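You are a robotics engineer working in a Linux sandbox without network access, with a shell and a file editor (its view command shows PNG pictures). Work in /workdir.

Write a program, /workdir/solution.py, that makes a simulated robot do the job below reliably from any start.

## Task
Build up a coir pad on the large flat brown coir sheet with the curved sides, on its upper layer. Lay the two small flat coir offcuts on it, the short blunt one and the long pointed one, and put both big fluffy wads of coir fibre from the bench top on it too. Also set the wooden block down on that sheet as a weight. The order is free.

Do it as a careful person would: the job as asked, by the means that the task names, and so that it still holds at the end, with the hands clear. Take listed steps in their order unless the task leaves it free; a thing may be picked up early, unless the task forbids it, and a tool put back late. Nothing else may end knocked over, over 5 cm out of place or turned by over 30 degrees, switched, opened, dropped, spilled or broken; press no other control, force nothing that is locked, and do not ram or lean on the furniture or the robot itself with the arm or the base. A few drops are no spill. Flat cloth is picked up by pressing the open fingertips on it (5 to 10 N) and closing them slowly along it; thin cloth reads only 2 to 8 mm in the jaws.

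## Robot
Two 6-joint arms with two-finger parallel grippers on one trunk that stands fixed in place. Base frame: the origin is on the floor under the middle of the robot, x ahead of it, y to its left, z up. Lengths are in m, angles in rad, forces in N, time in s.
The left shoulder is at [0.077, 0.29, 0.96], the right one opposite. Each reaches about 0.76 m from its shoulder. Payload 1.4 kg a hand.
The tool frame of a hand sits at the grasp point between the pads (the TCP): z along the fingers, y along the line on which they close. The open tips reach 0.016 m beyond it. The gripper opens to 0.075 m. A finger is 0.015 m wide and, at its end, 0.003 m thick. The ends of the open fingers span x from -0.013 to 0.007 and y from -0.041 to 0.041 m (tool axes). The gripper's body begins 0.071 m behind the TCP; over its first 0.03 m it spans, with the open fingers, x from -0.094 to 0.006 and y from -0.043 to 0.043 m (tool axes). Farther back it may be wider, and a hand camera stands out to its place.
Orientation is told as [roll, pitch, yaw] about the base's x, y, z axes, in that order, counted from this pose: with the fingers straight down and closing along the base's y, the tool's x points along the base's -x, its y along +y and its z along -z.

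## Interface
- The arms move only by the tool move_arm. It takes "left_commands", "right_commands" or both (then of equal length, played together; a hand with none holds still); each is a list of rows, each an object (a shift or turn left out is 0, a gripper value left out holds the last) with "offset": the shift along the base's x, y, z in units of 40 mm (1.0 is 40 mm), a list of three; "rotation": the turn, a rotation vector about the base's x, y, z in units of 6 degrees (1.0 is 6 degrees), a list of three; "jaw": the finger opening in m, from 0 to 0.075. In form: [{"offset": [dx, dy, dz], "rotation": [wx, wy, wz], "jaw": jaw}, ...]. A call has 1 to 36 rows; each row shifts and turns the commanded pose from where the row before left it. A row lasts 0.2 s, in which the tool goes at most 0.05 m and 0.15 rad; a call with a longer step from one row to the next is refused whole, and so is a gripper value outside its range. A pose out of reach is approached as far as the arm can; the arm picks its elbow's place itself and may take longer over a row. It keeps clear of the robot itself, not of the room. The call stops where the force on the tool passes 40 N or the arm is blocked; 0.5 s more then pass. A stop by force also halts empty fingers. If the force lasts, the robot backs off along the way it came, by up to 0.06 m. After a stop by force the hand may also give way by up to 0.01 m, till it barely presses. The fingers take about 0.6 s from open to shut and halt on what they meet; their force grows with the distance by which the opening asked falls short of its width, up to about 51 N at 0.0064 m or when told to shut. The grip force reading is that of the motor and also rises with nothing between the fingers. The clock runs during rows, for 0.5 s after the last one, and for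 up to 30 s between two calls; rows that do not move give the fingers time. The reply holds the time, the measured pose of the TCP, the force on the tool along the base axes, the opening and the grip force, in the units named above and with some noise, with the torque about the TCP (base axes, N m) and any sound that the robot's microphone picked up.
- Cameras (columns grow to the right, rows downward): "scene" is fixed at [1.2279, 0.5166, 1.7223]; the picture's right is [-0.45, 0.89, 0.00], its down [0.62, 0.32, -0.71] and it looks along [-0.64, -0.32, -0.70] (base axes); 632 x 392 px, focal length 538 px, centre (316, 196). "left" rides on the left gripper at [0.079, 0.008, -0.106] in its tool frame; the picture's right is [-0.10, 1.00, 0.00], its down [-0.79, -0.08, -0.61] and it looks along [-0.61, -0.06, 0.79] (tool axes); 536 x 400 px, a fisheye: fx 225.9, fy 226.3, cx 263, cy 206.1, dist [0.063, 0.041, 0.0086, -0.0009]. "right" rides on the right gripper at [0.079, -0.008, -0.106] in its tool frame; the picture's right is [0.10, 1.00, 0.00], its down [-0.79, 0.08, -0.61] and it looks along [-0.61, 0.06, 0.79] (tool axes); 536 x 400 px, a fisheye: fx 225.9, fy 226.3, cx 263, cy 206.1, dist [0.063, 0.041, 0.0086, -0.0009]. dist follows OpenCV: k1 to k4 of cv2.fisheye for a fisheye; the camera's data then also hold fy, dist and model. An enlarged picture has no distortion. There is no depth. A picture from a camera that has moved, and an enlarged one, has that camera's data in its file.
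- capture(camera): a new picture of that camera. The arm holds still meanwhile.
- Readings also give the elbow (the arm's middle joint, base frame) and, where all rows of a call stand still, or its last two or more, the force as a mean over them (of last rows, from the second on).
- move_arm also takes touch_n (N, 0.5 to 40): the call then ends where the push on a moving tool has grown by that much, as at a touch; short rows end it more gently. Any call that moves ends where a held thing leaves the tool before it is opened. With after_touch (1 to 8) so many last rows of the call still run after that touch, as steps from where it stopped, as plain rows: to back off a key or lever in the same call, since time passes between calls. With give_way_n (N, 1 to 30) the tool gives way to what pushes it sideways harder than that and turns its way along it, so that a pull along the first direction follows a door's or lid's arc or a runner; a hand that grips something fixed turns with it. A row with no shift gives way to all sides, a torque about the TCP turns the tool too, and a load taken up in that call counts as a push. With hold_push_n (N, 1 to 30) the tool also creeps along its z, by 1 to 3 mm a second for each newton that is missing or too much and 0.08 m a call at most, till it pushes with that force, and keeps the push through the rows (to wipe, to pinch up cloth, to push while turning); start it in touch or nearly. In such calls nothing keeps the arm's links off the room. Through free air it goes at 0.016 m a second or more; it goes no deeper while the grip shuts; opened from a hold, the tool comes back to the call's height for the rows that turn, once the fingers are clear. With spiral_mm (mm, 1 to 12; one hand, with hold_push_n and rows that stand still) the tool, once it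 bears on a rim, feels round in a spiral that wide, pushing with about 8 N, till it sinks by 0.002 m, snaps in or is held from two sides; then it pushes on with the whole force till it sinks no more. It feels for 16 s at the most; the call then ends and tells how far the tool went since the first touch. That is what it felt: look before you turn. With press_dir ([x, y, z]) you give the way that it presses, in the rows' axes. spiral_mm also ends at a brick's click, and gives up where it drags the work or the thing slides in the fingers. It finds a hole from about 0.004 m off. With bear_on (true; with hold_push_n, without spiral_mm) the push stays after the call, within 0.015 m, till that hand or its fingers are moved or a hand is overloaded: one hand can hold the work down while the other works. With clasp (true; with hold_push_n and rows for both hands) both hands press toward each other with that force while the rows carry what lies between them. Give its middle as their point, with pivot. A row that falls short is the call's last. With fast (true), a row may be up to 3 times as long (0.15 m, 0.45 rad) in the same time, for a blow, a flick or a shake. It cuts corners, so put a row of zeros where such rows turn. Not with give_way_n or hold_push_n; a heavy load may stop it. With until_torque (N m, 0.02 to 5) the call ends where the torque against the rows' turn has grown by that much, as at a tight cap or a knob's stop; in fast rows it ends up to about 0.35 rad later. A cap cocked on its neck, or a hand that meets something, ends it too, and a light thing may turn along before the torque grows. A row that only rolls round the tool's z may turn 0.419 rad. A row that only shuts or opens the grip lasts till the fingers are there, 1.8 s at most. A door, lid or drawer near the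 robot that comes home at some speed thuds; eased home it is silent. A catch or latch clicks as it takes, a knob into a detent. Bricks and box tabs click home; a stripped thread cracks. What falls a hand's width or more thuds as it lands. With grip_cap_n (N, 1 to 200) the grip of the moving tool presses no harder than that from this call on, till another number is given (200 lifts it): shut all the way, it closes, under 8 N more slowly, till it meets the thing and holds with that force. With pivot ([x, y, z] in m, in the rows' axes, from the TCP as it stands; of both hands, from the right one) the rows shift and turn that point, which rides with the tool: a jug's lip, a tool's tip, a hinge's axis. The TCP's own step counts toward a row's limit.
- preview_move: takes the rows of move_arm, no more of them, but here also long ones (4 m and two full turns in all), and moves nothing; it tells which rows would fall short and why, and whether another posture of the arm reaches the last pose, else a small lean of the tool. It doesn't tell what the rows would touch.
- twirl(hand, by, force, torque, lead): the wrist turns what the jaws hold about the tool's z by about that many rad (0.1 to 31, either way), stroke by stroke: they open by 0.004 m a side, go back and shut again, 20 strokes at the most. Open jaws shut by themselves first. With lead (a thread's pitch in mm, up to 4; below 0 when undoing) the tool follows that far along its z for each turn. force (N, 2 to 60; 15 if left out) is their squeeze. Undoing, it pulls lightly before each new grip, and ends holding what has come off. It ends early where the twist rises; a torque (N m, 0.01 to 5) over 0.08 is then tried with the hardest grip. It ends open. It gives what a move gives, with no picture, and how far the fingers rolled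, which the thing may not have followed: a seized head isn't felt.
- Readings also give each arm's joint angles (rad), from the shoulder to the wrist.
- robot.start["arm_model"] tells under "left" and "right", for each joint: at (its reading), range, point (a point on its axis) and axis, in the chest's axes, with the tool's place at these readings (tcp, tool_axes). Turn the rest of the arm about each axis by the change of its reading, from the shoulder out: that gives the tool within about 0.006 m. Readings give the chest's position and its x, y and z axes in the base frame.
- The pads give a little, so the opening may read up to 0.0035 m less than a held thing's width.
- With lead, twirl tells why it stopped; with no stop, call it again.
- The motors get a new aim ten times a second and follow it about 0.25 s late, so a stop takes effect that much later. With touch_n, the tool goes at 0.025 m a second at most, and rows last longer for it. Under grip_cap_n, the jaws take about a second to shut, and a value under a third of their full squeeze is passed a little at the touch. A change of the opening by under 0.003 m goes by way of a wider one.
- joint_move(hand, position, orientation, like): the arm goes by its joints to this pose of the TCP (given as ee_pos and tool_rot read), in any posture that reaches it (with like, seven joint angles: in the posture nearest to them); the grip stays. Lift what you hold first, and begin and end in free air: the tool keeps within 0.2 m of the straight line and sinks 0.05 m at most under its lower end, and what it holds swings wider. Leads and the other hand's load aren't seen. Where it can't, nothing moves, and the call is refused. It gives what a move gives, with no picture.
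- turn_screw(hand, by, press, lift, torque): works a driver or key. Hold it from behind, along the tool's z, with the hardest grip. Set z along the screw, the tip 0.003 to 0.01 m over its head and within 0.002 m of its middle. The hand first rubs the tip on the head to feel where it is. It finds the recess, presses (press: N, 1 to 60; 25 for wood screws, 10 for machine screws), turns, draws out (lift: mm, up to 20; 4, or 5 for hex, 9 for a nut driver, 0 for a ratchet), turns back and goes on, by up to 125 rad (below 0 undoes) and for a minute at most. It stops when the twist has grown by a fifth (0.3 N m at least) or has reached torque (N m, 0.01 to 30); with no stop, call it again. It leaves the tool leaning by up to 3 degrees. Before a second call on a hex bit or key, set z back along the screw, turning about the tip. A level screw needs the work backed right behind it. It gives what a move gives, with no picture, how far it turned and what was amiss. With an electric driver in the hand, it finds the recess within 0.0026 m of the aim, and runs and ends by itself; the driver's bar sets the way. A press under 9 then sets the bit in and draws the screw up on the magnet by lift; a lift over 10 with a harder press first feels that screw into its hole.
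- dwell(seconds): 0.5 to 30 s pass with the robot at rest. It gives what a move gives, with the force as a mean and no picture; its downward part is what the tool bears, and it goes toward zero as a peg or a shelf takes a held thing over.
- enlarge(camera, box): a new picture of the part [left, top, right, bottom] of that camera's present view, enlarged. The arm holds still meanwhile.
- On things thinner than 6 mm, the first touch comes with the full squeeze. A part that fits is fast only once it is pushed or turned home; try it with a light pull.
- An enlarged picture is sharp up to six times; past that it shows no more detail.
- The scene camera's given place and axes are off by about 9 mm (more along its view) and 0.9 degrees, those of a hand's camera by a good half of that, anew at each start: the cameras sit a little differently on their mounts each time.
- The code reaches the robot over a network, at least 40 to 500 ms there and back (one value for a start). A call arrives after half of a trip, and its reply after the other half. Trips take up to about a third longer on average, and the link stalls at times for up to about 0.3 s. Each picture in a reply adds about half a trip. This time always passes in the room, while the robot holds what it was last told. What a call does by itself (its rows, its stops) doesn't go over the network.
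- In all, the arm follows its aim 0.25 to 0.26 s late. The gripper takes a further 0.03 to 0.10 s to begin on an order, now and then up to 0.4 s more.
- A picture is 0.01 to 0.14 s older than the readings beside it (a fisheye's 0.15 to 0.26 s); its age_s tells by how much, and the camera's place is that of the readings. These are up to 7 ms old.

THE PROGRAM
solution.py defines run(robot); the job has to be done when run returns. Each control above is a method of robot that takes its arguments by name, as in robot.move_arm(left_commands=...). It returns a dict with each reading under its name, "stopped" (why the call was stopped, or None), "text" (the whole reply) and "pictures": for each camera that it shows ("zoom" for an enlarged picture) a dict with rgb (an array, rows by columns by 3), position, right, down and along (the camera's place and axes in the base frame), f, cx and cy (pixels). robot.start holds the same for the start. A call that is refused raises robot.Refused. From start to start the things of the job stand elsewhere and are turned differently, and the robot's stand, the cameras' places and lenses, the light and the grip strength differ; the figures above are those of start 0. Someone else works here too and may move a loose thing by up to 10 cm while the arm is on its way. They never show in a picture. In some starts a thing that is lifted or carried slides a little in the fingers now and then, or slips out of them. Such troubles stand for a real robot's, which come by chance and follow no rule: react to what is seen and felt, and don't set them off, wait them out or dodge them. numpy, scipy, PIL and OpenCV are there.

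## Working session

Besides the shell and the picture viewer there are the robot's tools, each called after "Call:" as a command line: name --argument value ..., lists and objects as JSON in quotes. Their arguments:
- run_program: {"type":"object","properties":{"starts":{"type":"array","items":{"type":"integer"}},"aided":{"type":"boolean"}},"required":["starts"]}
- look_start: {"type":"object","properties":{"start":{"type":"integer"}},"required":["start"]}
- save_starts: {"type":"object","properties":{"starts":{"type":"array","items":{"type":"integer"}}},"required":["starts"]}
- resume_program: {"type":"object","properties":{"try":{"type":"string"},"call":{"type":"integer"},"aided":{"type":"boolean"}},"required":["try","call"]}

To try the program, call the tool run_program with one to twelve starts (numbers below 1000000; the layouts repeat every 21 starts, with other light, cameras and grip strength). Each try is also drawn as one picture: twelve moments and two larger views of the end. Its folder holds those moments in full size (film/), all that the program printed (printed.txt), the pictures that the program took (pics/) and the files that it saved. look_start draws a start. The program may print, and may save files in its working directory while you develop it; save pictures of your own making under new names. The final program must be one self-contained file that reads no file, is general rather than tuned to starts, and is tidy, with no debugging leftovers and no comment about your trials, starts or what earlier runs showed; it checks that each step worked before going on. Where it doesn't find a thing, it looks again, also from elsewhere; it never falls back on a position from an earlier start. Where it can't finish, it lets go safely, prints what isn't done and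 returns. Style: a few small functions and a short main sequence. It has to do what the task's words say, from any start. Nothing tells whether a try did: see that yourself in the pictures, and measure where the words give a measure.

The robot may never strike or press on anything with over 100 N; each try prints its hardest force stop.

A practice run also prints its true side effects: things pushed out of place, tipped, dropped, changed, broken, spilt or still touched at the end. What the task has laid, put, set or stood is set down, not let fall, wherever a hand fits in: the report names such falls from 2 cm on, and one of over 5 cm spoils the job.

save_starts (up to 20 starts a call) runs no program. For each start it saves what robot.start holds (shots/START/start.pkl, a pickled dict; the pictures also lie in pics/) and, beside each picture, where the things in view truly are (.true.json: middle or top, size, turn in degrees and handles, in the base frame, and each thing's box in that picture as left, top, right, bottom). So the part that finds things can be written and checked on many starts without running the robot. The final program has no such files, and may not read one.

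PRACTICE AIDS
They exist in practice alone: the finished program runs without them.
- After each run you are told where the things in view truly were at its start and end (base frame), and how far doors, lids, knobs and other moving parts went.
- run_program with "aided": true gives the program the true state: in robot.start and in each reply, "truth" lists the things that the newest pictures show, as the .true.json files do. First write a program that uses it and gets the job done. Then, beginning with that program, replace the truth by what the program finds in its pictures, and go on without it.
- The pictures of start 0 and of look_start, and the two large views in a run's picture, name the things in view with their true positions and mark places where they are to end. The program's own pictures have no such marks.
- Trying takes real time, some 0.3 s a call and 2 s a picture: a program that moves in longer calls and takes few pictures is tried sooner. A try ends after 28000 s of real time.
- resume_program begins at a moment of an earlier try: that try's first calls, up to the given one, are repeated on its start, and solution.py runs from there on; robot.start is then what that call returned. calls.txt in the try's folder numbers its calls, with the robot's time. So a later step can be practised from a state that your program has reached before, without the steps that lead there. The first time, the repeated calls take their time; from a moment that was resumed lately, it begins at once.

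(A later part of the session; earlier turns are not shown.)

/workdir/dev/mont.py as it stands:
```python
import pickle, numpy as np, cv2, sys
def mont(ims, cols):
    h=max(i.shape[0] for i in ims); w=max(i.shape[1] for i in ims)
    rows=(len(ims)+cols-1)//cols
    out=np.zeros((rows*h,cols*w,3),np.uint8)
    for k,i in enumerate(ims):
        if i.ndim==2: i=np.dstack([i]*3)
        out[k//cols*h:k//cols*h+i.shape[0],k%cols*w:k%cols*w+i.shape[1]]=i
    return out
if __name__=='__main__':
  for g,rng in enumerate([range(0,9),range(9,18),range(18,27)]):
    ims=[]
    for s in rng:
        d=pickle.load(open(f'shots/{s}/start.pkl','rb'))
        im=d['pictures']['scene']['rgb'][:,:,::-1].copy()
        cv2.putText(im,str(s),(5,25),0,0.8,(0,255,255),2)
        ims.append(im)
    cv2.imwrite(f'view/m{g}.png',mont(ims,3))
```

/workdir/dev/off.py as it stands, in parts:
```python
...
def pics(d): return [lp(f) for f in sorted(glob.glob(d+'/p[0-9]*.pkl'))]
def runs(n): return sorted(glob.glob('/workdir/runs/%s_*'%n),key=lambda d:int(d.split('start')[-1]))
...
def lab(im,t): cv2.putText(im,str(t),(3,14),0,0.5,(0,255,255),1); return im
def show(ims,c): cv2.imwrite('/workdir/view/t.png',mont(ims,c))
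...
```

```bash
cd /workdir; for d in runs/019*; do echo $d; cat $d/res.txt; done; cd dev; python - <<'EOF'
from off import *
ims=[]
for d in runs('019'):
    for p in pics(d):
        if 'look' not in p['who']: ims.append(lab(np.ascontiguousarray(p['rgb'][90:260,160:375,::-1]),d[-2:]))
show(ims,8)
EOF
```

```text
runs/019_start0
cal -11,2,4 [-1.2 -3.5  2.8] -1 1,-5 0.8
pointed 90 [0.014] gap 0.0133 0.5 at 9,-3 18 [104.5  -0.4   2. ]
   up 0.0133 0.2 -68,16,-71 13,-4,-30
   down 31,37,22 23,-47,1
   end -5,-18,13 -38,48,1 37,-62,1 0.788 0.85
narrow 90 [0] gap 0.0 39.4 at -5,-1 15 [-73.6   0.3   1.5]
   up 0.0 39.6 -9,-14,-80 29,47,-80
   down -33,-242,-1 5,-181,-1
   end -27,-202,-1 -33,-242,-1 5,-181,-1 0.751 1.0
runs/019_start19
cal 0,2,-2 [ 0.6 -2.8 -1.9] 2 6,-1 1.2
pointed 90 [0] gap 0.0 42.5 at 9,-4 17 [105.4  -0.6   1.6]
   up 0.0 42.1 -100,28,-77 40,-44,-77
   down -200,-119,-1 -60,-191,-1
   end -128,-151,-1 -200,-119,-1 -60,-191,-1 0.751 1.0
runs/019_start2
cal -5,-4,4 [-3.7 -2.  -0.3] 0 -1,-4 -0.9
pointed 90 [0] gap 0.0031 34.4 at 7,-1 14 [103.   -0.2   0.6]
   up 0.0031 34.5 -66,-8,-64 13,-13,-24
   down -69,-22,1 16,-68,1
   end -21,-39,7 -87,-5,1 38,-76,1 0.778 1.0
narrow 90 [0.008] gap 0.0066 1.4 at -1,-5 21 [-75.1   0.5   2.5]
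   up 0.0066 0.1 4,-18,-72 21,51,-72
   down -33,-236,-1 -16,-167,-1
   end -40,-197,1 -33,-236,-1 -16,-167,-1 0.757 1.0
runs/019_start9
cal -1,-1,-1 [ 0.8 -1.5  0.8] -1 -1,0 -0.4
pointed 90 [0] gap 0.0 39.0 at 7,-4 16 [103.8  -0.8   1.9]
   up 0.0 38.3 -59,73,-79 15,-66,-79
   down -166,-77,-1 -92,-216,-1
   end -126,-144,-1 -166,-77,-1 -92,-216,-1 0.751 1.0
narrow 90 [0.008] gap 0.0084 0.4 at -5,1 15 [-74.7   0.4   1.1]
   up 0.0032 10.4 -2,-16,-26 9,-7,-26
   down -83,-14,1 -79,-2,1
   end -91,3,12 -99,-25,1 -66,7,1 0.782 0.92
```

View /workdir/view/t.png

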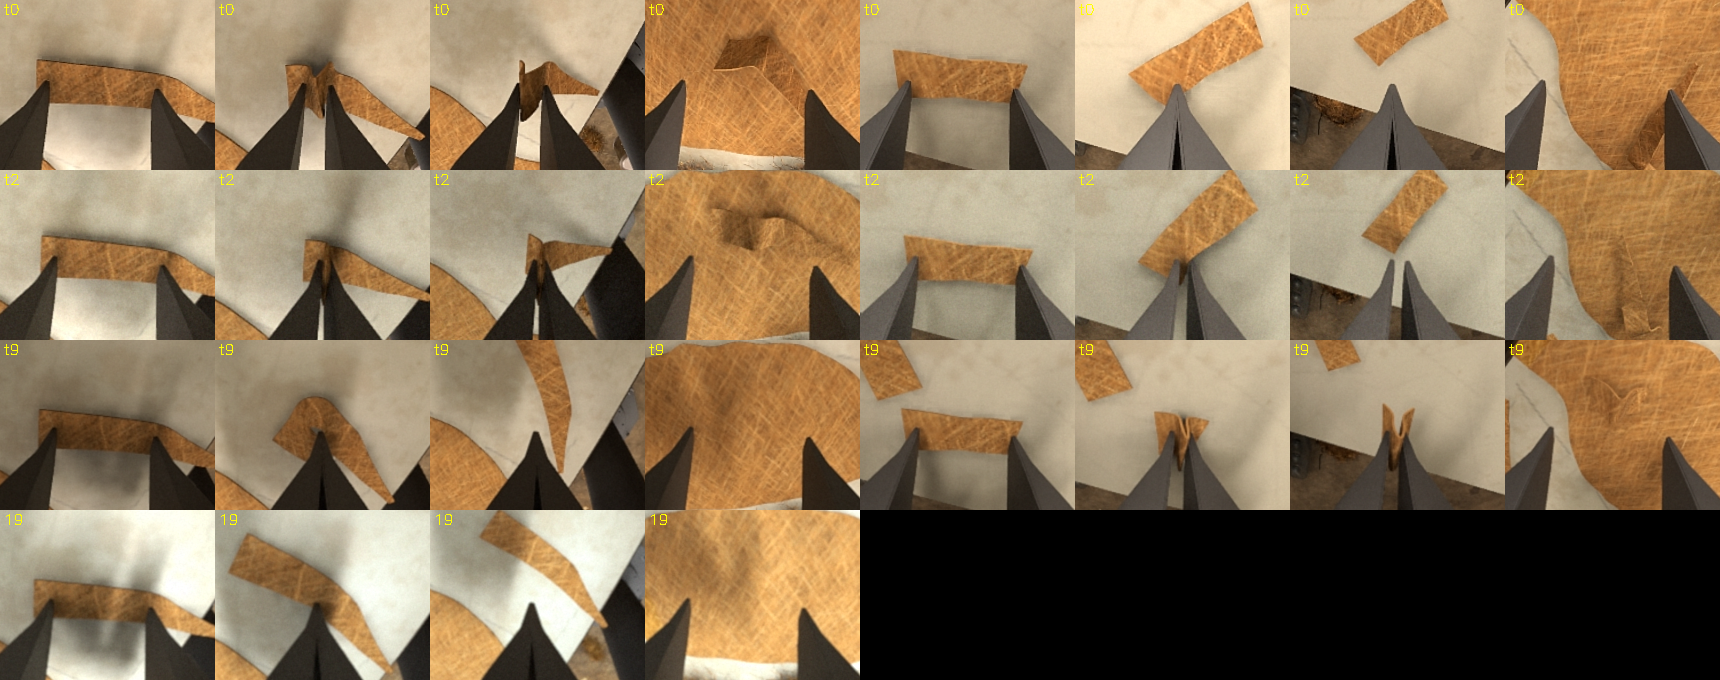

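```bash
cd /workdir; cat build.sh; cat src/a_arm.py
```

```text
#!/bin/bash
# build.sh final | build.sh dbg [extra file]
cd /workdir; cat src/[a-z]_*.py > solution.py
[ "$1" = dbg ] && cat src/dbg.py $2 >> solution.py
python -m py_compile solution.py
"""Build up a coir pad: two offcuts, two wads and a wooden block go on the large sheet."""
import itertools
from collections import namedtuple

import cv2
import numpy as np
from scipy import ndimage, optimize
from scipy.spatial.transform import Rotation as Rot

BENCH = 0.75    # height of the bench top
TIP = 0.016     # reach of the fingertips beyond the TCP
OPEN = 0.075    # widest opening of the fingers
CLEAR = 0.11    # height at which an empty hand passes over everything
UP = np.array([0.0, 0.0, 1.0])
FINGERTIP = np.array([0.002, 0.0015, 0.016])    # in tool axes, from the finger's pad
FINGER = np.array([[0.005, -0.002, 0.018], [0.005, 0.005, 0.018], [-0.008, 0.048, -0.05],
                   [-0.02, 0.05, -0.07], [-0.05, -0.003, -0.06], [-0.03, -0.003, -0.05]])
SHEET = np.array([[-189, 65], [-187, -35], [-119, -35], [-78, -70], [-40, -92], [60, -106], [140, -104],
                  [207, -97], [214, 83], [141, 92], [60, 95], [-68, 92], [-103, 73], [-152, 62]]) / 1000
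BLOCK = np.array([0.11, 0.058, 0.04])
CORNERS = np.array([[-0.5, 0.5], [-0.5, -0.5], [0.5, -0.5], [0.5, 0.5]])

Pose = namedtuple("Pose", "xy angle")    # a place on the bench and a heading in degrees
Patch = namedtuple("Patch", "xy angle points")    # a pose with the points of a shape in its own axes


class Failed(Exception):
    """A step did not work."""


# ---------------------------------------------------------------- geometry

def turned(xy, angle):
    c, s = np.cos(np.radians(angle)), np.sin(np.radians(angle))
    return np.asarray(xy, float) @ np.array([[c, s], [-s, c]])


def heading(xy):
    return np.degrees(np.arctan2(xy[1], xy[0]))


def wrap(angle, period=360):
    return (angle + period / 2) % period - period / 2


def world(pose, xy):
    return pose.xy + turned(xy, pose.angle)


def local(pose, xy):
    return turned(xy - pose.xy, -pose.angle)


def above(xy, height):
    return np.array([xy[0], xy[1], BENCH + height])


def attitude(yaw, pitch=0, roll=0):
    """Turn of a hand from fingers down; pitch swings the fingers ahead, roll to the left."""
    return Rot.from_euler("ZXY", [yaw, roll, -pitch], degrees=True)


def tool_axes(rot):
    return rot.as_matrix() * [-1, 1, -1]


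# ---------------------------------------------------------------- arms

class Arm:
    """One arm with its camera. Poses are corrected for the tilt of the wrist."""

    def __init__(self, robot, side):
        self.robot, self.side, self.reading = robot, side, robot.start
        self.sign = 1 if side == "left" else -1
        self.shoulder = np.array([0.06, 0.3 * self.sign, 0.96])
        self.sag = np.zeros(3)      # true tilt less read tilt, about the arm's own axes
        self.mount = np.zeros(3)    # shift of the camera on its mount, in tool axes
        self.lift = 0.0             # true height less read height

    def read(self, name):
        return np.array(self.reading[f"{self.side}_{name}"], float)

    def bearing(self, point):
        return heading(point[:2] - self.shoulder[:2])

    def tilt(self, pos):
        return Rot.from_rotvec(attitude(self.bearing(pos)).apply(self.sag))

    @property
    def pos(self):
        return self.read("ee_pos") + UP * self.lift

    @property
    def rot(self):
        return self.tilt(self.pos) * Rot.from_euler("xyz", self.read("tool_rot"))

    @property
    def gap(self):
        return float(self.read("finger_gap"))

    def reaches(self, pos, rot):
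        """Whether a pose is within the arm's length and the range of its wrist."""
        x, _, z = tool_axes(self.tilt(pos).inv() * rot).T
        wrist = pos - 0.0442 * x - 0.1664 * z - self.shoulder
        out = np.append(wrist[:2] / np.linalg.norm(wrist[:2]), 0)
        lean = np.arctan2(z @ out, -z[2])
        ahead, rise = wrist @ out - 0.02 - 0.074 * np.sin(lean), wrist[2] + 0.074 * np.cos(lean)
        span = np.hypot(ahead, rise)
        if not 0.12 < span < 0.502:
            return False
        forearm = np.arctan2(rise, ahead) - np.arccos((span**2 - 0.00604) / (0.5046 * span))
        front = out * np.cos(lean) + UP * np.sin(lean)
        spin = np.arctan2(np.cross(front, x) @ z, -front @ x)
        return abs(1.33 - lean + forearm) < 1.48 and abs(spin) < 1.97

    def leans(self, point, rot, most):
        """An attitude leaning ever farther out from the shoulder."""
        axis = np.append(turned([0, -1], self.bearing(point)), 0)
        return (Rot.from_rotvec(axis * lean, degrees=True) * rot for lean in range(0, most + 1, 3))

    def eased(self, pos, rot):
        return next((lean for lean in self.leans(pos, rot, 21) if self.reaches(pos, lean)), rot)

    def play(self, rows, **options):
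        self.reading = self.robot.move_arm(**{f"{self.side}_commands": rows}, **options)

    def move(self, pos, rot, jaw=None, within=0.004, step=0.03):
        """Go straight to a pose, and make up for what the soft joints leave."""
        for _ in range(4):
            start, end = (r.as_euler("ZXY") for r in (self.rot, rot))
            shift = pos - self.pos
            count = max(np.linalg.norm(shift) / step, np.abs(end - start).sum() / 0.13)
            count = int(np.ceil(count + 1e-6))
            path = Rot.from_euler("ZXY", np.linspace(start, end, count + 1))
            path = Rot.concatenate([path[0]] + [self.eased(self.pos + shift * n / count, path[n])
                                                for n in range(1, count)] + [rot])
            turns = (path[1:] * path[:-1].inv()).as_rotvec(degrees=True)
            grip = {} if jaw is None else {"jaw": jaw}
            self.play([{"offset": (shift / count / 0.04).tolist(), "rotation": (turn / 6).tolist(),
                        **grip} for turn in turns[:36]])
            if np.linalg.norm(pos - self.pos) < within and (rot * self.rot.inv()).magnitude() < 0.06:
                return
        if np.linalg.norm(pos - self.pos) > within + 0.02:
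            raise Failed(f"the {self.side} hand did not get to its place")

    def via(self, pos, rot, **options):
        self.move(pos, self.eased(pos, rot), within=0.02, **options)

    def rise(self, height, **options):
        if self.pos[2] < BENCH + height - 0.01:
            self.via(above(self.pos, height), self.rot, **options)

    def travel(self, pos, rot, **options):
        """Go to a pose by a way that passes over everything on the bench."""
        self.rise(CLEAR)
        if pos[2] < BENCH + CLEAR - 0.02:
            self.via(above(pos, CLEAR), rot, jaw=options.get("jaw"))
        self.move(pos, rot, **options)

    def park(self):
        self.travel(np.array([0.28, 0.4 * self.sign, 0.97]), attitude(0), within=0.03)

    def press(self, force, rows):
        self.play(rows, hold_push_n=force, press_dir=[0, 0, -1])

    def leaning(self, point, yaw, back=0.0):
        """The most upright reachable pose that points at a place from some way back."""
        for rot in self.leans(point, attitude(yaw), 60):
            pos = point + rot.apply(UP) * back
            if self.reaches(pos, rot):
                return pos, rot
        raise Failed(f"out of the {self.side} arm's reach")

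    def picture(self):
        """A picture from this hand, with the camera's corrected place."""
        self.reading = self.robot.dwell(seconds=0.5)
        pic = dict(self.robot.capture(camera=self.side)["pictures"][self.side])
        tilt, axes = self.tilt(self.pos), tool_axes(self.rot)
        pic["position"] = self.pos + tilt.apply(pic["position"] - self.read("ee_pos")) + axes @ self.mount
        for key in ("right", "down", "along"):
            pic[key] = tilt.apply(pic[key])
        pic["hand"] = self.pos, axes, self.gap
        return pic

    def look(self, xy, yaw, back):
        self.travel(*self.leaning(above(xy, 0), yaw, back), jaw=OPEN, within=0.02)
        return self.picture()


def jaw_rows(start, end, count):
    return [{"jaw": float(gap)} for gap in np.clip(np.linspace(start, end, count + 1)[1:], 0, OPEN)]
```

```bash
cd /workdir; cat src/b_cam.py src/c_find.py
```

```text
# ---------------------------------------------------------------- cameras

def camera_axes(pic):
    return np.array([pic["right"], pic["down"], pic["along"]], float)


def project(pic, points):
    """Pixels (column, row) at which a camera sees points of the base frame."""
    x, y, z = np.moveaxis((points - np.array(pic["position"])) @ camera_axes(pic).T, -1, 0)
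    if pic.get("model") == "fisheye":
        radius = np.hypot(x, y) + 1e-9
        angle = np.arctan2(radius, z)
        scale = angle * np.polyval([*pic["dist"][::-1], 1], angle**2) / radius
    else:
        scale = 1 / np.maximum(z, 1e-6)
    return np.stack([pic["cx"] + pic["f"] * scale * x,
                     pic["cy"] + pic.get("fy", pic["f"]) * scale * y], -1) - 0.5


def finger_points(pic, side, points):
    """Points of one finger, given in tool axes from its pad, in the base frame."""
    pos, axes, gap = pic["hand"]
    return pos + (np.add(points, [0, gap / 2, 0]) * [1, side, 1]) @ axes.T


def clear_pixels(pic):
    """Mask of the pixels that show the room rather than the hand or the rim of the lens."""
    clear = np.ones(pic["rgb"].shape[:2], np.uint8)
    if "hand" in pic:
        rows, cols = np.indices(clear.shape)
        clear[np.hypot(cols - pic["cx"], rows - pic["cy"]) > 1.2 * pic["f"]] = 0
        for side in (-1, 1):
            outline = project(pic, finger_points(pic, side, FINGER)).astype(np.int32)
            cv2.fillConvexPoly(clear, cv2.convexHull(outline), 0)
            clear[outline[-1, 1]:] = 0
    return clear


class View:
    """A picture redrawn from straight above, for a level plane at some height over the bench."""

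    def __init__(self, pic, centre, half, cell=0.002, height=0.0):
        self.pic, self.cell, self.height = pic, cell, height
        self.origin = np.asarray(centre[:2]) - half
        size = int(2 * half / cell) + 1
        self.xy = self.origin + cell * np.moveaxis(np.indices((size, size)), 0, -1)
        pixels = project(pic, np.dstack([self.xy, np.full((size, size), BENCH + height)]))
        pixels = np.clip(pixels, -9, 9999).astype(np.float32)
        clear = clear_pixels(pic)
        self.seen = cv2.remap(clear, pixels, None, cv2.INTER_NEAREST) > 0
        colours = pic["rgb"][clear > 0]
        pale = colours.min(1)
        white = np.median(colours[pale >= np.percentile(pale, 88)], 0)
        self.rgb = cv2.remap((pic["rgb"] / white).astype(np.float32), pixels, None,
                             cv2.INTER_LINEAR, borderMode=cv2.BORDER_REPLICATE)
        self.red, self.green, self.blue = np.moveaxis(self.rgb, -1, 0)
        self.warmth = (self.red - self.blue) / (self.red + self.blue + 0.05)
        self.brown = np.clip((self.warmth - 0.17) / 0.1, -1, 1) * self.seen
        self.bare = self.seen & (self.warmth < 0.17) & (self.blue > 0.35)

    def cells(self, xy):
        return ((xy - self.origin) / self.cell)[..., ::-1]

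    def inside(self, outline):
        mask = np.zeros(self.seen.shape, np.uint8)
        return cv2.fillPoly(mask, [np.round(self.cells(outline)).astype(np.int32)], 1) > 0

    def sample(self, values, xy):
        return ndimage.map_coordinates(values, ((xy - self.origin) / self.cell).T, order=1)

    def grown(self, mask, length):
        """A mask widened by a length, or narrowed if that is negative."""
        if length < 0:
            return ~self.grown(~mask, -length)
        return cv2.distanceTransform((~mask).astype(np.uint8), cv2.DIST_L2, 5) * self.cell <= length

    def patches(self, mask, least, most):
        """The connected parts of a mask whose area lies in a range."""
        parts, _ = ndimage.label(mask)
        areas = np.bincount(parts.ravel()) * self.cell**2
        return [parts == n for n, area in enumerate(areas) if n and least < area < most]

    def smooth(self, values, length):
        """Local mean over what is in sight."""
        blur = lambda a: cv2.GaussianBlur(a.astype(np.float32), (0, 0), length / self.cell)
        return blur(values * self.seen) / (blur(self.seen) + 1e-3)


def fingertip_pixels(pics):
    """The two fingertips: the topmost points of what stays dark in all the pictures."""
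    light = np.max([pic["rgb"][..., 0] / np.percentile(pic["rgb"][..., 0], 90) for pic in pics], 0)
    dark = ndimage.binary_opening(ndimage.gaussian_filter(light, 0.7) < 0.58, np.ones((3, 2)))
    tips = []
    for side in (-1, 1):
        col, row = project(pics[0], finger_points(pics[0], side, FINGERTIP)).astype(int)
        parts, _ = ndimage.label(dark[row - 30:row + 45, col - 35:col + 35])
        finger = np.bincount(parts[-1], minlength=2)[1:].argmax() + 1
        rows, cols = np.nonzero(parts == finger)
        if not len(rows) or rows[0] == 0:
            raise Failed("the fingertips are not to be seen")
        tips.append([col - 35 + cols[rows <= rows[0] + 2].mean(), row - 30 + rows[0]])
    return np.array(tips)


def mount_error(pics):
    """How far a hand's camera sits from its given place, judged by the fingertips."""
    pic, seen = pics[0], fingertip_pixels(pics)
    tips = np.array([finger_points(pic, side, FINGERTIP) for side in (-1, 1)])

    def misfit(shift):
        return np.append(project(pic, tips - pic["hand"][1] @ shift) - seen, shift / 0.003)

    return optimize.least_squares(misfit, np.zeros(3), x_scale=0.003).x


def grain_matches(pics, centre):
    """Places in the sheet's grain that two pictures both show, as each of them sees them."""
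    sift, places, marks = cv2.SIFT_create(contrastThreshold=0.006), [], []
    for pic in pics:
        view = View(pic, centre, 0.22, 0.001)
        grey = np.clip(128 * view.green / (view.smooth(view.green, 0.01) + 0.01), 0, 255)
        coir = ndimage.binary_erosion(view.seen & (view.warmth > 0.2) & (view.red > 0.5), iterations=3)
        points, found = sift.detectAndCompute(grey.astype(np.uint8), coir.astype(np.uint8))
        if len(points) < 30:
            raise Failed("the sheet's grain is not to be seen")
        places.append(view.origin + view.cell * np.array([p.pt[::-1] for p in points]))
        marks.append(found)
    pairs = np.array([(places[0][a.queryIdx], places[1][a.trainIdx])
                      for a, b in cv2.BFMatcher().knnMatch(*marks, 2) if a.distance < 0.8 * b.distance])
    if len(pairs) >= 25:
        pairs = pairs[cv2.findHomography(pairs[:, 0], pairs[:, 1], cv2.RANSAC, 0.0012)[1].ravel() > 0]
    if len(pairs) < 25:
        raise Failed("the pictures of the sheet do not match")
    return pairs[:, 0], pairs[:, 1]


def wrist_error(pics, centre):
    """The turn of the hand about its TCP that makes two pictures of the sheet agree."""
    places = grain_matches(pics, centre)

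    def landing(pic, seen, turn, shift):
        pos, turn = pic["hand"][0], Rot.from_rotvec(turn)
        eye = pos + shift + turn.apply(pic["position"] - pos)
        rays = turn.apply(np.insert(seen, 2, BENCH, 1) - pic["position"])
        return eye[:2] + rays[:, :2] * (BENCH - eye[2]) / rays[:, 2:]

    def misfit(x):
        turn, play, shift, lift = x[:3] * 0.1, x[3:6] * 0.01, x[6:9] * 0.002, UP * x[9] * 0.005
        first = landing(pics[0], places[0], turn - play, lift - shift)
        second = landing(pics[1], places[1], turn + play, lift + shift)
        size = np.linalg.det(np.cov(first.T) @ np.linalg.inv(np.cov(places[0].T))) ** 0.25
        return np.append((first - second) / (0.0005 * size), x)

    return optimize.least_squares(misfit, np.zeros(10)).x[:3] * 0.1


# ---------------------------------------------------------------- finding things

def best_match(view, score, outline, band):
    """The pose at which an outline has most score inside and least around it, and by how much."""
    half = int((np.linalg.norm(outline, axis=1).max() + band) / view.cell) + 1
    best = -np.inf, None
    for angle in range(-180, 180, 6):
        shape = np.zeros((2 * half + 1, 2 * half + 1), np.uint8)
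        corners = np.round(turned(outline, angle)[:, ::-1] / view.cell + half).astype(np.int32)
        shape = cv2.fillPoly(shape, [corners], 1) > 0
        ring = view.grown(shape, band) & ~shape
        fit = cv2.filter2D(score.astype(np.float32), -1, shape / shape.sum() - ring / ring.sum(),
                           borderType=cv2.BORDER_CONSTANT)
        if fit.max() > best[0]:
            best = fit.max(), Pose(view.xy.reshape(-1, 2)[fit.argmax()], angle)
    return best


def fit_edges(view, outline_of, start, steps):
    """The parameters that lay an anticlockwise outline on the edges of something brown."""
    def misfit(x, brown, width):
        corners = outline_of(start + x * steps)
        sides = np.roll(corners, -1, 0) - corners
        lengths = np.linalg.norm(sides, axis=1) + 1e-9
        points = corners + np.linspace(0.05, 0.95, 10)[:, None, None] * sides
        inward = turned(sides, 90) / lengths[:, None] * width
        inner, outer = (view.sample(brown, (points + way).reshape(-1, 2)) for way in (inward, -inward))
        return np.average((outer - inner).reshape(10, -1).mean(0), weights=lengths)

    x = np.zeros(len(start))
    for width in (0.006, 0.002):
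        brown = cv2.GaussianBlur(view.brown, (0, 0), width / view.cell)
        simplex = x + np.vstack([0 * x, np.eye(len(x))]) * width / 0.006
        x = optimize.minimize(misfit, x, (brown, width), "Nelder-Mead",
                              options={"initial_simplex": simplex, "xatol": 0.02}).x
    return start + x * steps


def find_sheet(pic, near, half):
    """The sheet's pose (headed to its broad end) and the scale at which it appears, or None."""
    view = View(pic, near, half, 0.005)
    quality, pose = best_match(view, view.brown, SHEET, 0.015)
    if quality < 1.0:
        return None
    x = fit_edges(View(pic, pose.xy, 0.28), lambda x: world(Pose(x[:2], x[2]), SHEET * x[3]),
                  np.array([*pose.xy, pose.angle, 1]), [0.006, 0.006, 3, 0.03])
    return Pose(x[:2], x[2]), x[3]


def patch_of(points):
    centre = points.mean(0)
    pose = Pose(centre, wrap(heading(np.linalg.eigh(np.cov(points.T))[1][:, 1]), 180))
    return Patch(*pose, local(pose, points))


def reversed_patch(patch):
    return Patch(patch.xy, wrap(patch.angle + 180), -patch.points)


def find_offcuts(pic, near, half):
    """Narrow coir-coloured strips on the bare bench, each headed to its broader end."""
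    view = View(pic, near, half, 0.001 if half < 0.2 else 0.002)
    enclosed = view.grown(view.grown(view.bare | ~view.seen, 0.024), -0.023)
    coir = view.seen & (view.smooth(view.warmth, 0.001) > 0.19) & (view.red > 0.3)
    strips = []
    for mask in view.patches(view.grown(view.grown(coir & enclosed, -0.003), 0.003), 0.0008, 0.005):
        strip = patch_of(view.xy[mask])
        length, width = np.ptp(strip.points, axis=0)
        hue = np.median((view.red - view.green)[mask] / ((view.red - view.blue)[mask] + 1e-6))
        ring = view.grown(mask, 0.012) & ~view.grown(mask, 0.005)
        if (0.3 < hue < 0.62 and np.median(view.warmth[mask]) > 0.26 and 0.018 < width < 0.05
                and length > 0.04 and view.bare[ring].mean() > 0.55 and view.seen[ring].mean() > 0.93):
            strips.append(strip if np.mean(strip.points[:, 0]**3) < 0 else reversed_patch(strip))
    return strips


def fluffy(view):
    """Mask of loose fibre: dark brown, and grainy in every direction."""
    down, across = np.gradient(cv2.GaussianBlur(np.log(view.red + 0.08), (0, 0), 0.7))
    a, b, c = (view.smooth(v, 0.006) for v in (down * down, across * across, down * across))
    grain = np.sqrt(np.maximum((a + b) / 2 - np.hypot((a - b) / 2, c), 0))
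    grain /= view.smooth(view.red, 0.006) + 0.2
    warm = view.seen & (view.smooth(view.warmth, 0.003) > 0.25)
    strongest = view.smooth(grain * warm, 0.025)[view.grown(view.seen, -0.02)].max(initial=0)
    fibre = ndimage.binary_fill_holes(warm & (grain > np.clip(0.33 * strongest, 0.016, 0.028)))
    return view.grown(view.grown(fibre, -0.02), 0.02)


def silhouette(view, block):
    """The outline that the block casts on the plane of a view."""
    eye = np.array(view.pic["position"])
    foot, drop = world(block, CORNERS * BLOCK[:2]) - eye[:2], eye[2] - BENCH
    corners = np.vstack([eye[:2] + foot * (drop - view.height) / (drop - z) for z in (0, BLOCK[2])])
    return corners[cv2.convexHull(corners.astype(np.float32), returnPoints=False).ravel()]


def find_wads(pic, near, half, block=None):
    """The big wads in a picture; two that touch are told apart."""
    view = View(pic, near, half, 0.002, 0.02)
    fibre, wads = fluffy(view), []
    if block is not None:
        fibre = view.grown(view.grown(fibre & ~view.inside(silhouette(view, block)), -0.02), 0.02)
    for mask in view.patches(fibre, 0.006, 0.04):
        points = view.xy[mask]
        if len(points) * view.cell**2 < 0.022:
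            wads.append(patch_of(points))
            continue
        along = patch_of(points).points[:, 0]
        counts, cuts = np.histogram(along, 12, tuple(np.percentile(along, [30, 70])))
        beyond = along > cuts[counts.argmin()]
        wads += [patch_of(points[beyond]), patch_of(points[~beyond])]
    return wads


def find_block(pic, near, half, sheet):
    """The pose of the wooden block beside the sheet, or None."""
    view = View(pic, near, half, 0.002, BLOCK[2] / 2)
    other = fluffy(view) | view.inside(world(sheet, SHEET)) | (view.warmth > 0.6)
    score = np.where(view.bare, view.brown, np.maximum(view.brown, 0) * ~other)
    quality, pose = best_match(view, score, CORNERS * (BLOCK[:2] + 0.006), 0.02)
    if quality < 1.25:
        return None
    x = fit_edges(view, lambda x: silhouette(view, Pose(x[:2], x[2])),
                  np.array([*pose.xy, pose.angle]), [0.005, 0.005, 5])
    return Pose(x[:2], x[2])
```

```bash
cd /workdir; cat src/d_offcut.py src/dbg.py dev/x1.py dev/off.py
```

```text
# ---------------------------------------------------------------- getting one's bearings

def first_sight(robot, arm):
    """The rough pose of the sheet, from the fixed camera or else from a hand's."""
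    middle = np.array([0.45, 0.0])
    found = find_sheet(robot.capture(camera="scene")["pictures"]["scene"], middle, 0.5)
    for y in (0.0, -0.15, 0.1, -0.3):
        found = found or find_sheet(arm.look(middle + [0, y], -90 * arm.sign, 0.26), middle, 0.5)
    if found is None:
        raise Failed("the large sheet is not to be seen")
    return found[0]


def calibrate(arm, sheet):
    """Measure the errors of a hand's camera and wrist, from two pictures of the sheet."""
    for aside, back in ((0.04, 0.16), (0.06, 0.14), (0.02, 0.19)):
        pics = [arm.look(sheet.xy + [x, aside * arm.sign], -90 * arm.sign, back) for x in (-0.07, 0.08)]
        try:
            shift = mount_error(pics)
            for pic in pics:
                pic["position"] += pic["hand"][1] @ shift
            turn = wrist_error(pics, sheet.xy)
        except Failed:
            continue
        if np.linalg.norm(shift) < 0.016 and np.linalg.norm(turn) < 0.22:
            arm.mount, arm.sag = shift, attitude(-arm.bearing(sheet.xy)).apply(turn)
            return


def view_sheet(arm, sheet):
    """Look at the whole sheet. Its known size also tells the hand's true height."""
    for aside, back in ((0.0, 0.22), (0.04, 0.26), (-0.04, 0.26)):
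        pic = arm.look(sheet.xy + [0, aside], -90 * arm.sign, back)
        found = find_sheet(pic, sheet.xy, 0.4)
        if found and abs(found[1] - 1) < 0.07:
            (xy, angle), scale = found
            eye = pic["position"]
            lift = (eye[2] - BENCH) * (1 / scale - 1)
            arm.lift += lift
            return Pose(eye[:2] + (xy - eye[:2]) / scale, angle), dict(pic, position=eye + UP * lift)
    raise Failed("the large sheet is not to be seen")


def home_in(arm, thing, find, yaw_of, back):
    """Look at a thing from straight over it, and follow it if it has moved."""
    for extra in (0, 0, 0.08, 0, 0.12, 0):
        found = find(arm.look(thing.xy, yaw_of(thing), back + extra), thing.xy)
        if found:
            last, thing = thing, min(found, key=lambda t: np.linalg.norm(t.xy - thing.xy))
            if not extra and np.linalg.norm(thing.xy - last.xy) < 0.02:
                return thing
    raise Failed("lost from sight")


# ---------------------------------------------------------------- offcuts

def is_pointed(strip):
    return np.ptp(strip.points[:, 0]) > 0.092


def pinch_line(strip):
    """The stretch of a strip's midline on which the fingertips go."""
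    along, across = strip.points.T
    middle = max(along.max() - 0.044, (along.max() + along.min()) / 2)
    reach = min(0.026, 0.35 * np.ptp(along))
    ends = world(strip, [[x, across[abs(along - x) < 0.006].mean()] for x in (middle - reach, middle + reach)])
    return Pose(ends.mean(0), heading(ends[1] - ends[0]))


def easiest_turn(arm, poses, turns):
    """Of some turns of the hand against a thing, the one that twists the wrist least."""
    return min(turns, key=lambda turn: max(abs(wrap(p.angle + turn - arm.bearing(p.xy))) for p in poses))


def level_fingertips(arm, force):
    """Roll the pressing hand till the load passes from one fingertip to the other; settle between."""
    yaw = arm.rot.as_euler("ZXY", degrees=True)[0]
    axis = attitude(yaw).apply([1, 0, 0])
    roll = lambda: arm.rot.as_euler("ZXY", degrees=True)[1]
    rolls, moments = [], []
    for _ in range(12):
        arm.press(force, [{"rotation": (-axis * 0.1).tolist()}] * 2)
        rolls.append(roll())
        moments.append(axis @ arm.read("moment"))
        if len(rolls) > 2 and min(moments[-2:]) > min(moments) + 0.8 * force * arm.gap:
            break
    else:
        raise Failed("the fingertips did not both come to bear")
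    middle = (min(moments) + max(moments)) / 2
    n = np.flatnonzero(np.array(moments[:-1]) < middle)[-1]
    level = np.interp(middle, moments[n:n + 2], rolls[n:n + 2])
    for _ in range(3):
        arm.press(force, [{"rotation": (axis * (level - roll()) / 6).tolist()}, {}])


def pinch(arm, line, yaw, opening):
    """Press both fingertips on a strip and close them slowly, so that it rises in a loop."""
    rot = attitude(yaw, roll=3)
    arm.move(above(line.xy, 0.06), rot, jaw=opening, within=0.02)
    arm.move(above(line.xy, TIP + 0.014), rot, within=0.002)
    arm.press(7, [{}] * 10)
    level_fingertips(arm, 7)
    arm.picture()
    arm.press(7, jaw_rows(opening, ENDGAP[0], 16))
    for _ in range(2):
        if arm.gap > ENDGAP[0] + 0.005:
            arm.press(7, jaw_rows(arm.gap, ENDGAP[0], 8))
    arm.picture()
ENDGAP=[0]



# ---- development only
import pickle, sys, time
np.set_printoptions(precision=4, suppress=True, linewidth=200)
_LOG = open("log.txt", "w"); TRUTH = {}; _N = [0]
def log(*a): print(*a, file=_LOG, flush=True)
def res(*a): print(*a, file=open("res.txt", "a")); log("##", *a)
def mm(v): return ",".join("%d" % round(x * 1000) for x in np.ravel(v))
def note(r):
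    t = r.get("truth")
    if t: TRUTH["now"] = t["things"] if isinstance(t, dict) else t
def thing(n): return [o for o in TRUTH.get("now", []) if n in o["name"]]
_play = Arm.play
def _play2(self, rows, **k):
    _play(self, rows, **k); r = self.reading; note(r); h = self.side
    who = "<".join(sys._getframe(i).f_code.co_name for i in (1, 2, 3))
    log(h[0], who, len(rows), "t", r["time_s"], mm(self.pos), np.round(self.rot.as_euler("ZXY", degrees=True), 1), "F", r[h + "_wrist_force"], "M", r[h + "_moment"], "g", r[h + "_finger_gap"], r[h + "_grasp_force"], (r["stopped"] or "")[:90], "REACH" if "out of reach" in r["text"] else "")
Arm.play = _play2
_picture = Arm.picture
def _picture2(self):
    p = _picture(self); _N[0] += 1
    who = "<".join(sys._getframe(i).f_code.co_name for i in (1, 2, 3))
    q = dict(p); q["rgb"] = cv2.imencode(".png", p["rgb"])[1]; q["truth"] = TRUTH.get("now"); q["who"] = who; q["side"] = self.side
    pickle.dump(q, open("p%03d.pkl" % _N[0], "wb")); log("picture", _N[0], who)
    return p
Arm.picture = _picture2
def run(robot):
    note(robot.start)
    L,arm=Arm(robot,'left'),Arm(robot,'right')
    L.park()
    sheet=first_sight(robot,arm); calibrate(arm,sheet); sheet,_=view_sheet(arm,sheet)
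    P=np.array(thing('ply')[0]['centre']); res('cal',mm(arm.mount),np.degrees(arm.sag).round(1),mm(arm.lift),mm(sheet.xy-P[:2]),round(sheet.angle,1))
    strips=find_offcuts(arm.look(sheet.xy+[-0.07,-0.19],90,0.22),sheet.xy+[0,-0.2],0.35)
    k=int(robot.start['left_ee_pos'][0]*1e4)
    for n,strip in enumerate(sorted(strips,key=is_pointed,reverse=True)):
        ENDGAP[0]=(0,0.008,0.014)[(k+n)%3]
        name='pointed' if is_pointed(strip) else 'narrow'
        place=Pose(world(sheet,[0.01,-0.05]),-15) if is_pointed(strip) else Pose(world(sheet,[-0.09,0.0]),wrap(pinch_line(strip).angle+25))
        turn=easiest_turn(arm,[pinch_line(strip),place],(90,-90))
        strip=home_in(arm,strip,lambda pic,xy:find_offcuts(pic,xy,0.16),lambda s:wrap(s.angle+turn),0.1)
        line=pinch_line(strip); turn=easiest_turn(arm,[line,place],(90,-90))
        pinch(arm,line,wrap(line.angle+turn),min(0.064,np.ptp(strip.points[:,0])-0.014))
        d=lambda c:' '.join(mm(np.array(q)-c) for q in thing(name)[0]['own_corners'][1:3])
        res(name,turn,ENDGAP,'gap',arm.gap,arm.read('grasp_force'),'at',mm(local(line,arm.pos[:2])),mm(arm.pos[2]-BENCH),np.round(arm.rot.as_euler("ZXY", degrees=True),1))
        arm.rise(0.08,step=0.015); arm.picture(); res('   up',arm.gap,arm.read('grasp_force'),d(arm.pos))
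        pos,rot=arm.leaning(above(place.xy,0.08),wrap(place.angle+turn))
        arm.via(pos,rot); arm.move(above(place.xy,0.024),rot,step=0.015); res('   down',d(P))
        arm.play(jaw_rows(arm.gap,OPEN,10)); arm.rise(0.09); arm.picture()
        o=thing(name)[0]; res('   end',mm(np.array(o['centre'])-P),d(P),o['top_z'],o['lies_open'])
    view_sheet(arm,sheet)
import glob,pickle,cv2,numpy as np,sys
from mont import mont
for _f in sorted(glob.glob('/workdir/src/[a-z]_*.py')): exec(compile(open(_f).read(),_f,'exec'))
np.set_printoptions(precision=3,suppress=True,linewidth=200)
def lp(f):
    p=pickle.load(open(f,'rb')); p['rgb']=cv2.imdecode(p['rgb'],1); p['file']=f; return p
def pics(d): return [lp(f) for f in sorted(glob.glob(d+'/p[0-9]*.pkl'))]
def runs(n): return sorted(glob.glob('/workdir/runs/%s_*'%n),key=lambda d:int(d.split('start')[-1]))
def th(p,n): return [o for o in p['truth'] if n in o['name']]
def tc(p,n,i=0): return np.array(th(p,n)[i]['centre'][:2])
def mm(v): return ",".join("%d" % round(x * 1000) for x in np.ravel(v))
def img(v):
    im=np.clip(v.rgb[:,:,::-1]*220,0,255).astype(np.uint8); im[~v.seen]=im[~v.seen]//2+np.uint8([80,0,0]); return np.ascontiguousarray(im)
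def gray(a,lo,hi): return cv2.applyColorMap(np.clip((a-lo)/(hi-lo)*255,0,255).astype(np.uint8),cv2.COLORMAP_JET)
def draw(im,v,xy,col=(0,255,0)): cv2.polylines(im,[np.round(v.cells(np.array(xy)[:,:2])).astype(np.int32)],True,col)
def lab(im,t): cv2.putText(im,str(t),(3,14),0,0.5,(0,255,255),1); return im
def show(ims,c): cv2.imwrite('/workdir/view/t.png',mont(ims,c))
def bear(p): return heading(p['hand'][0][:2]-[0.06,0.3 if p['side']=='left' else -0.3])
def fix(p,sag,mount):
    q=dict(p); pos,ax,g=p['hand']; T=Rot.from_rotvec(attitude(bear(p)).apply(sag)); ax=T.as_matrix()@ax
    q['position']=pos+T.apply(p['position']-pos)+ax@mount
    for k in('right','down','along'): q[k]=T.apply(p[k])
    q['hand']=pos,ax,g; return q
```

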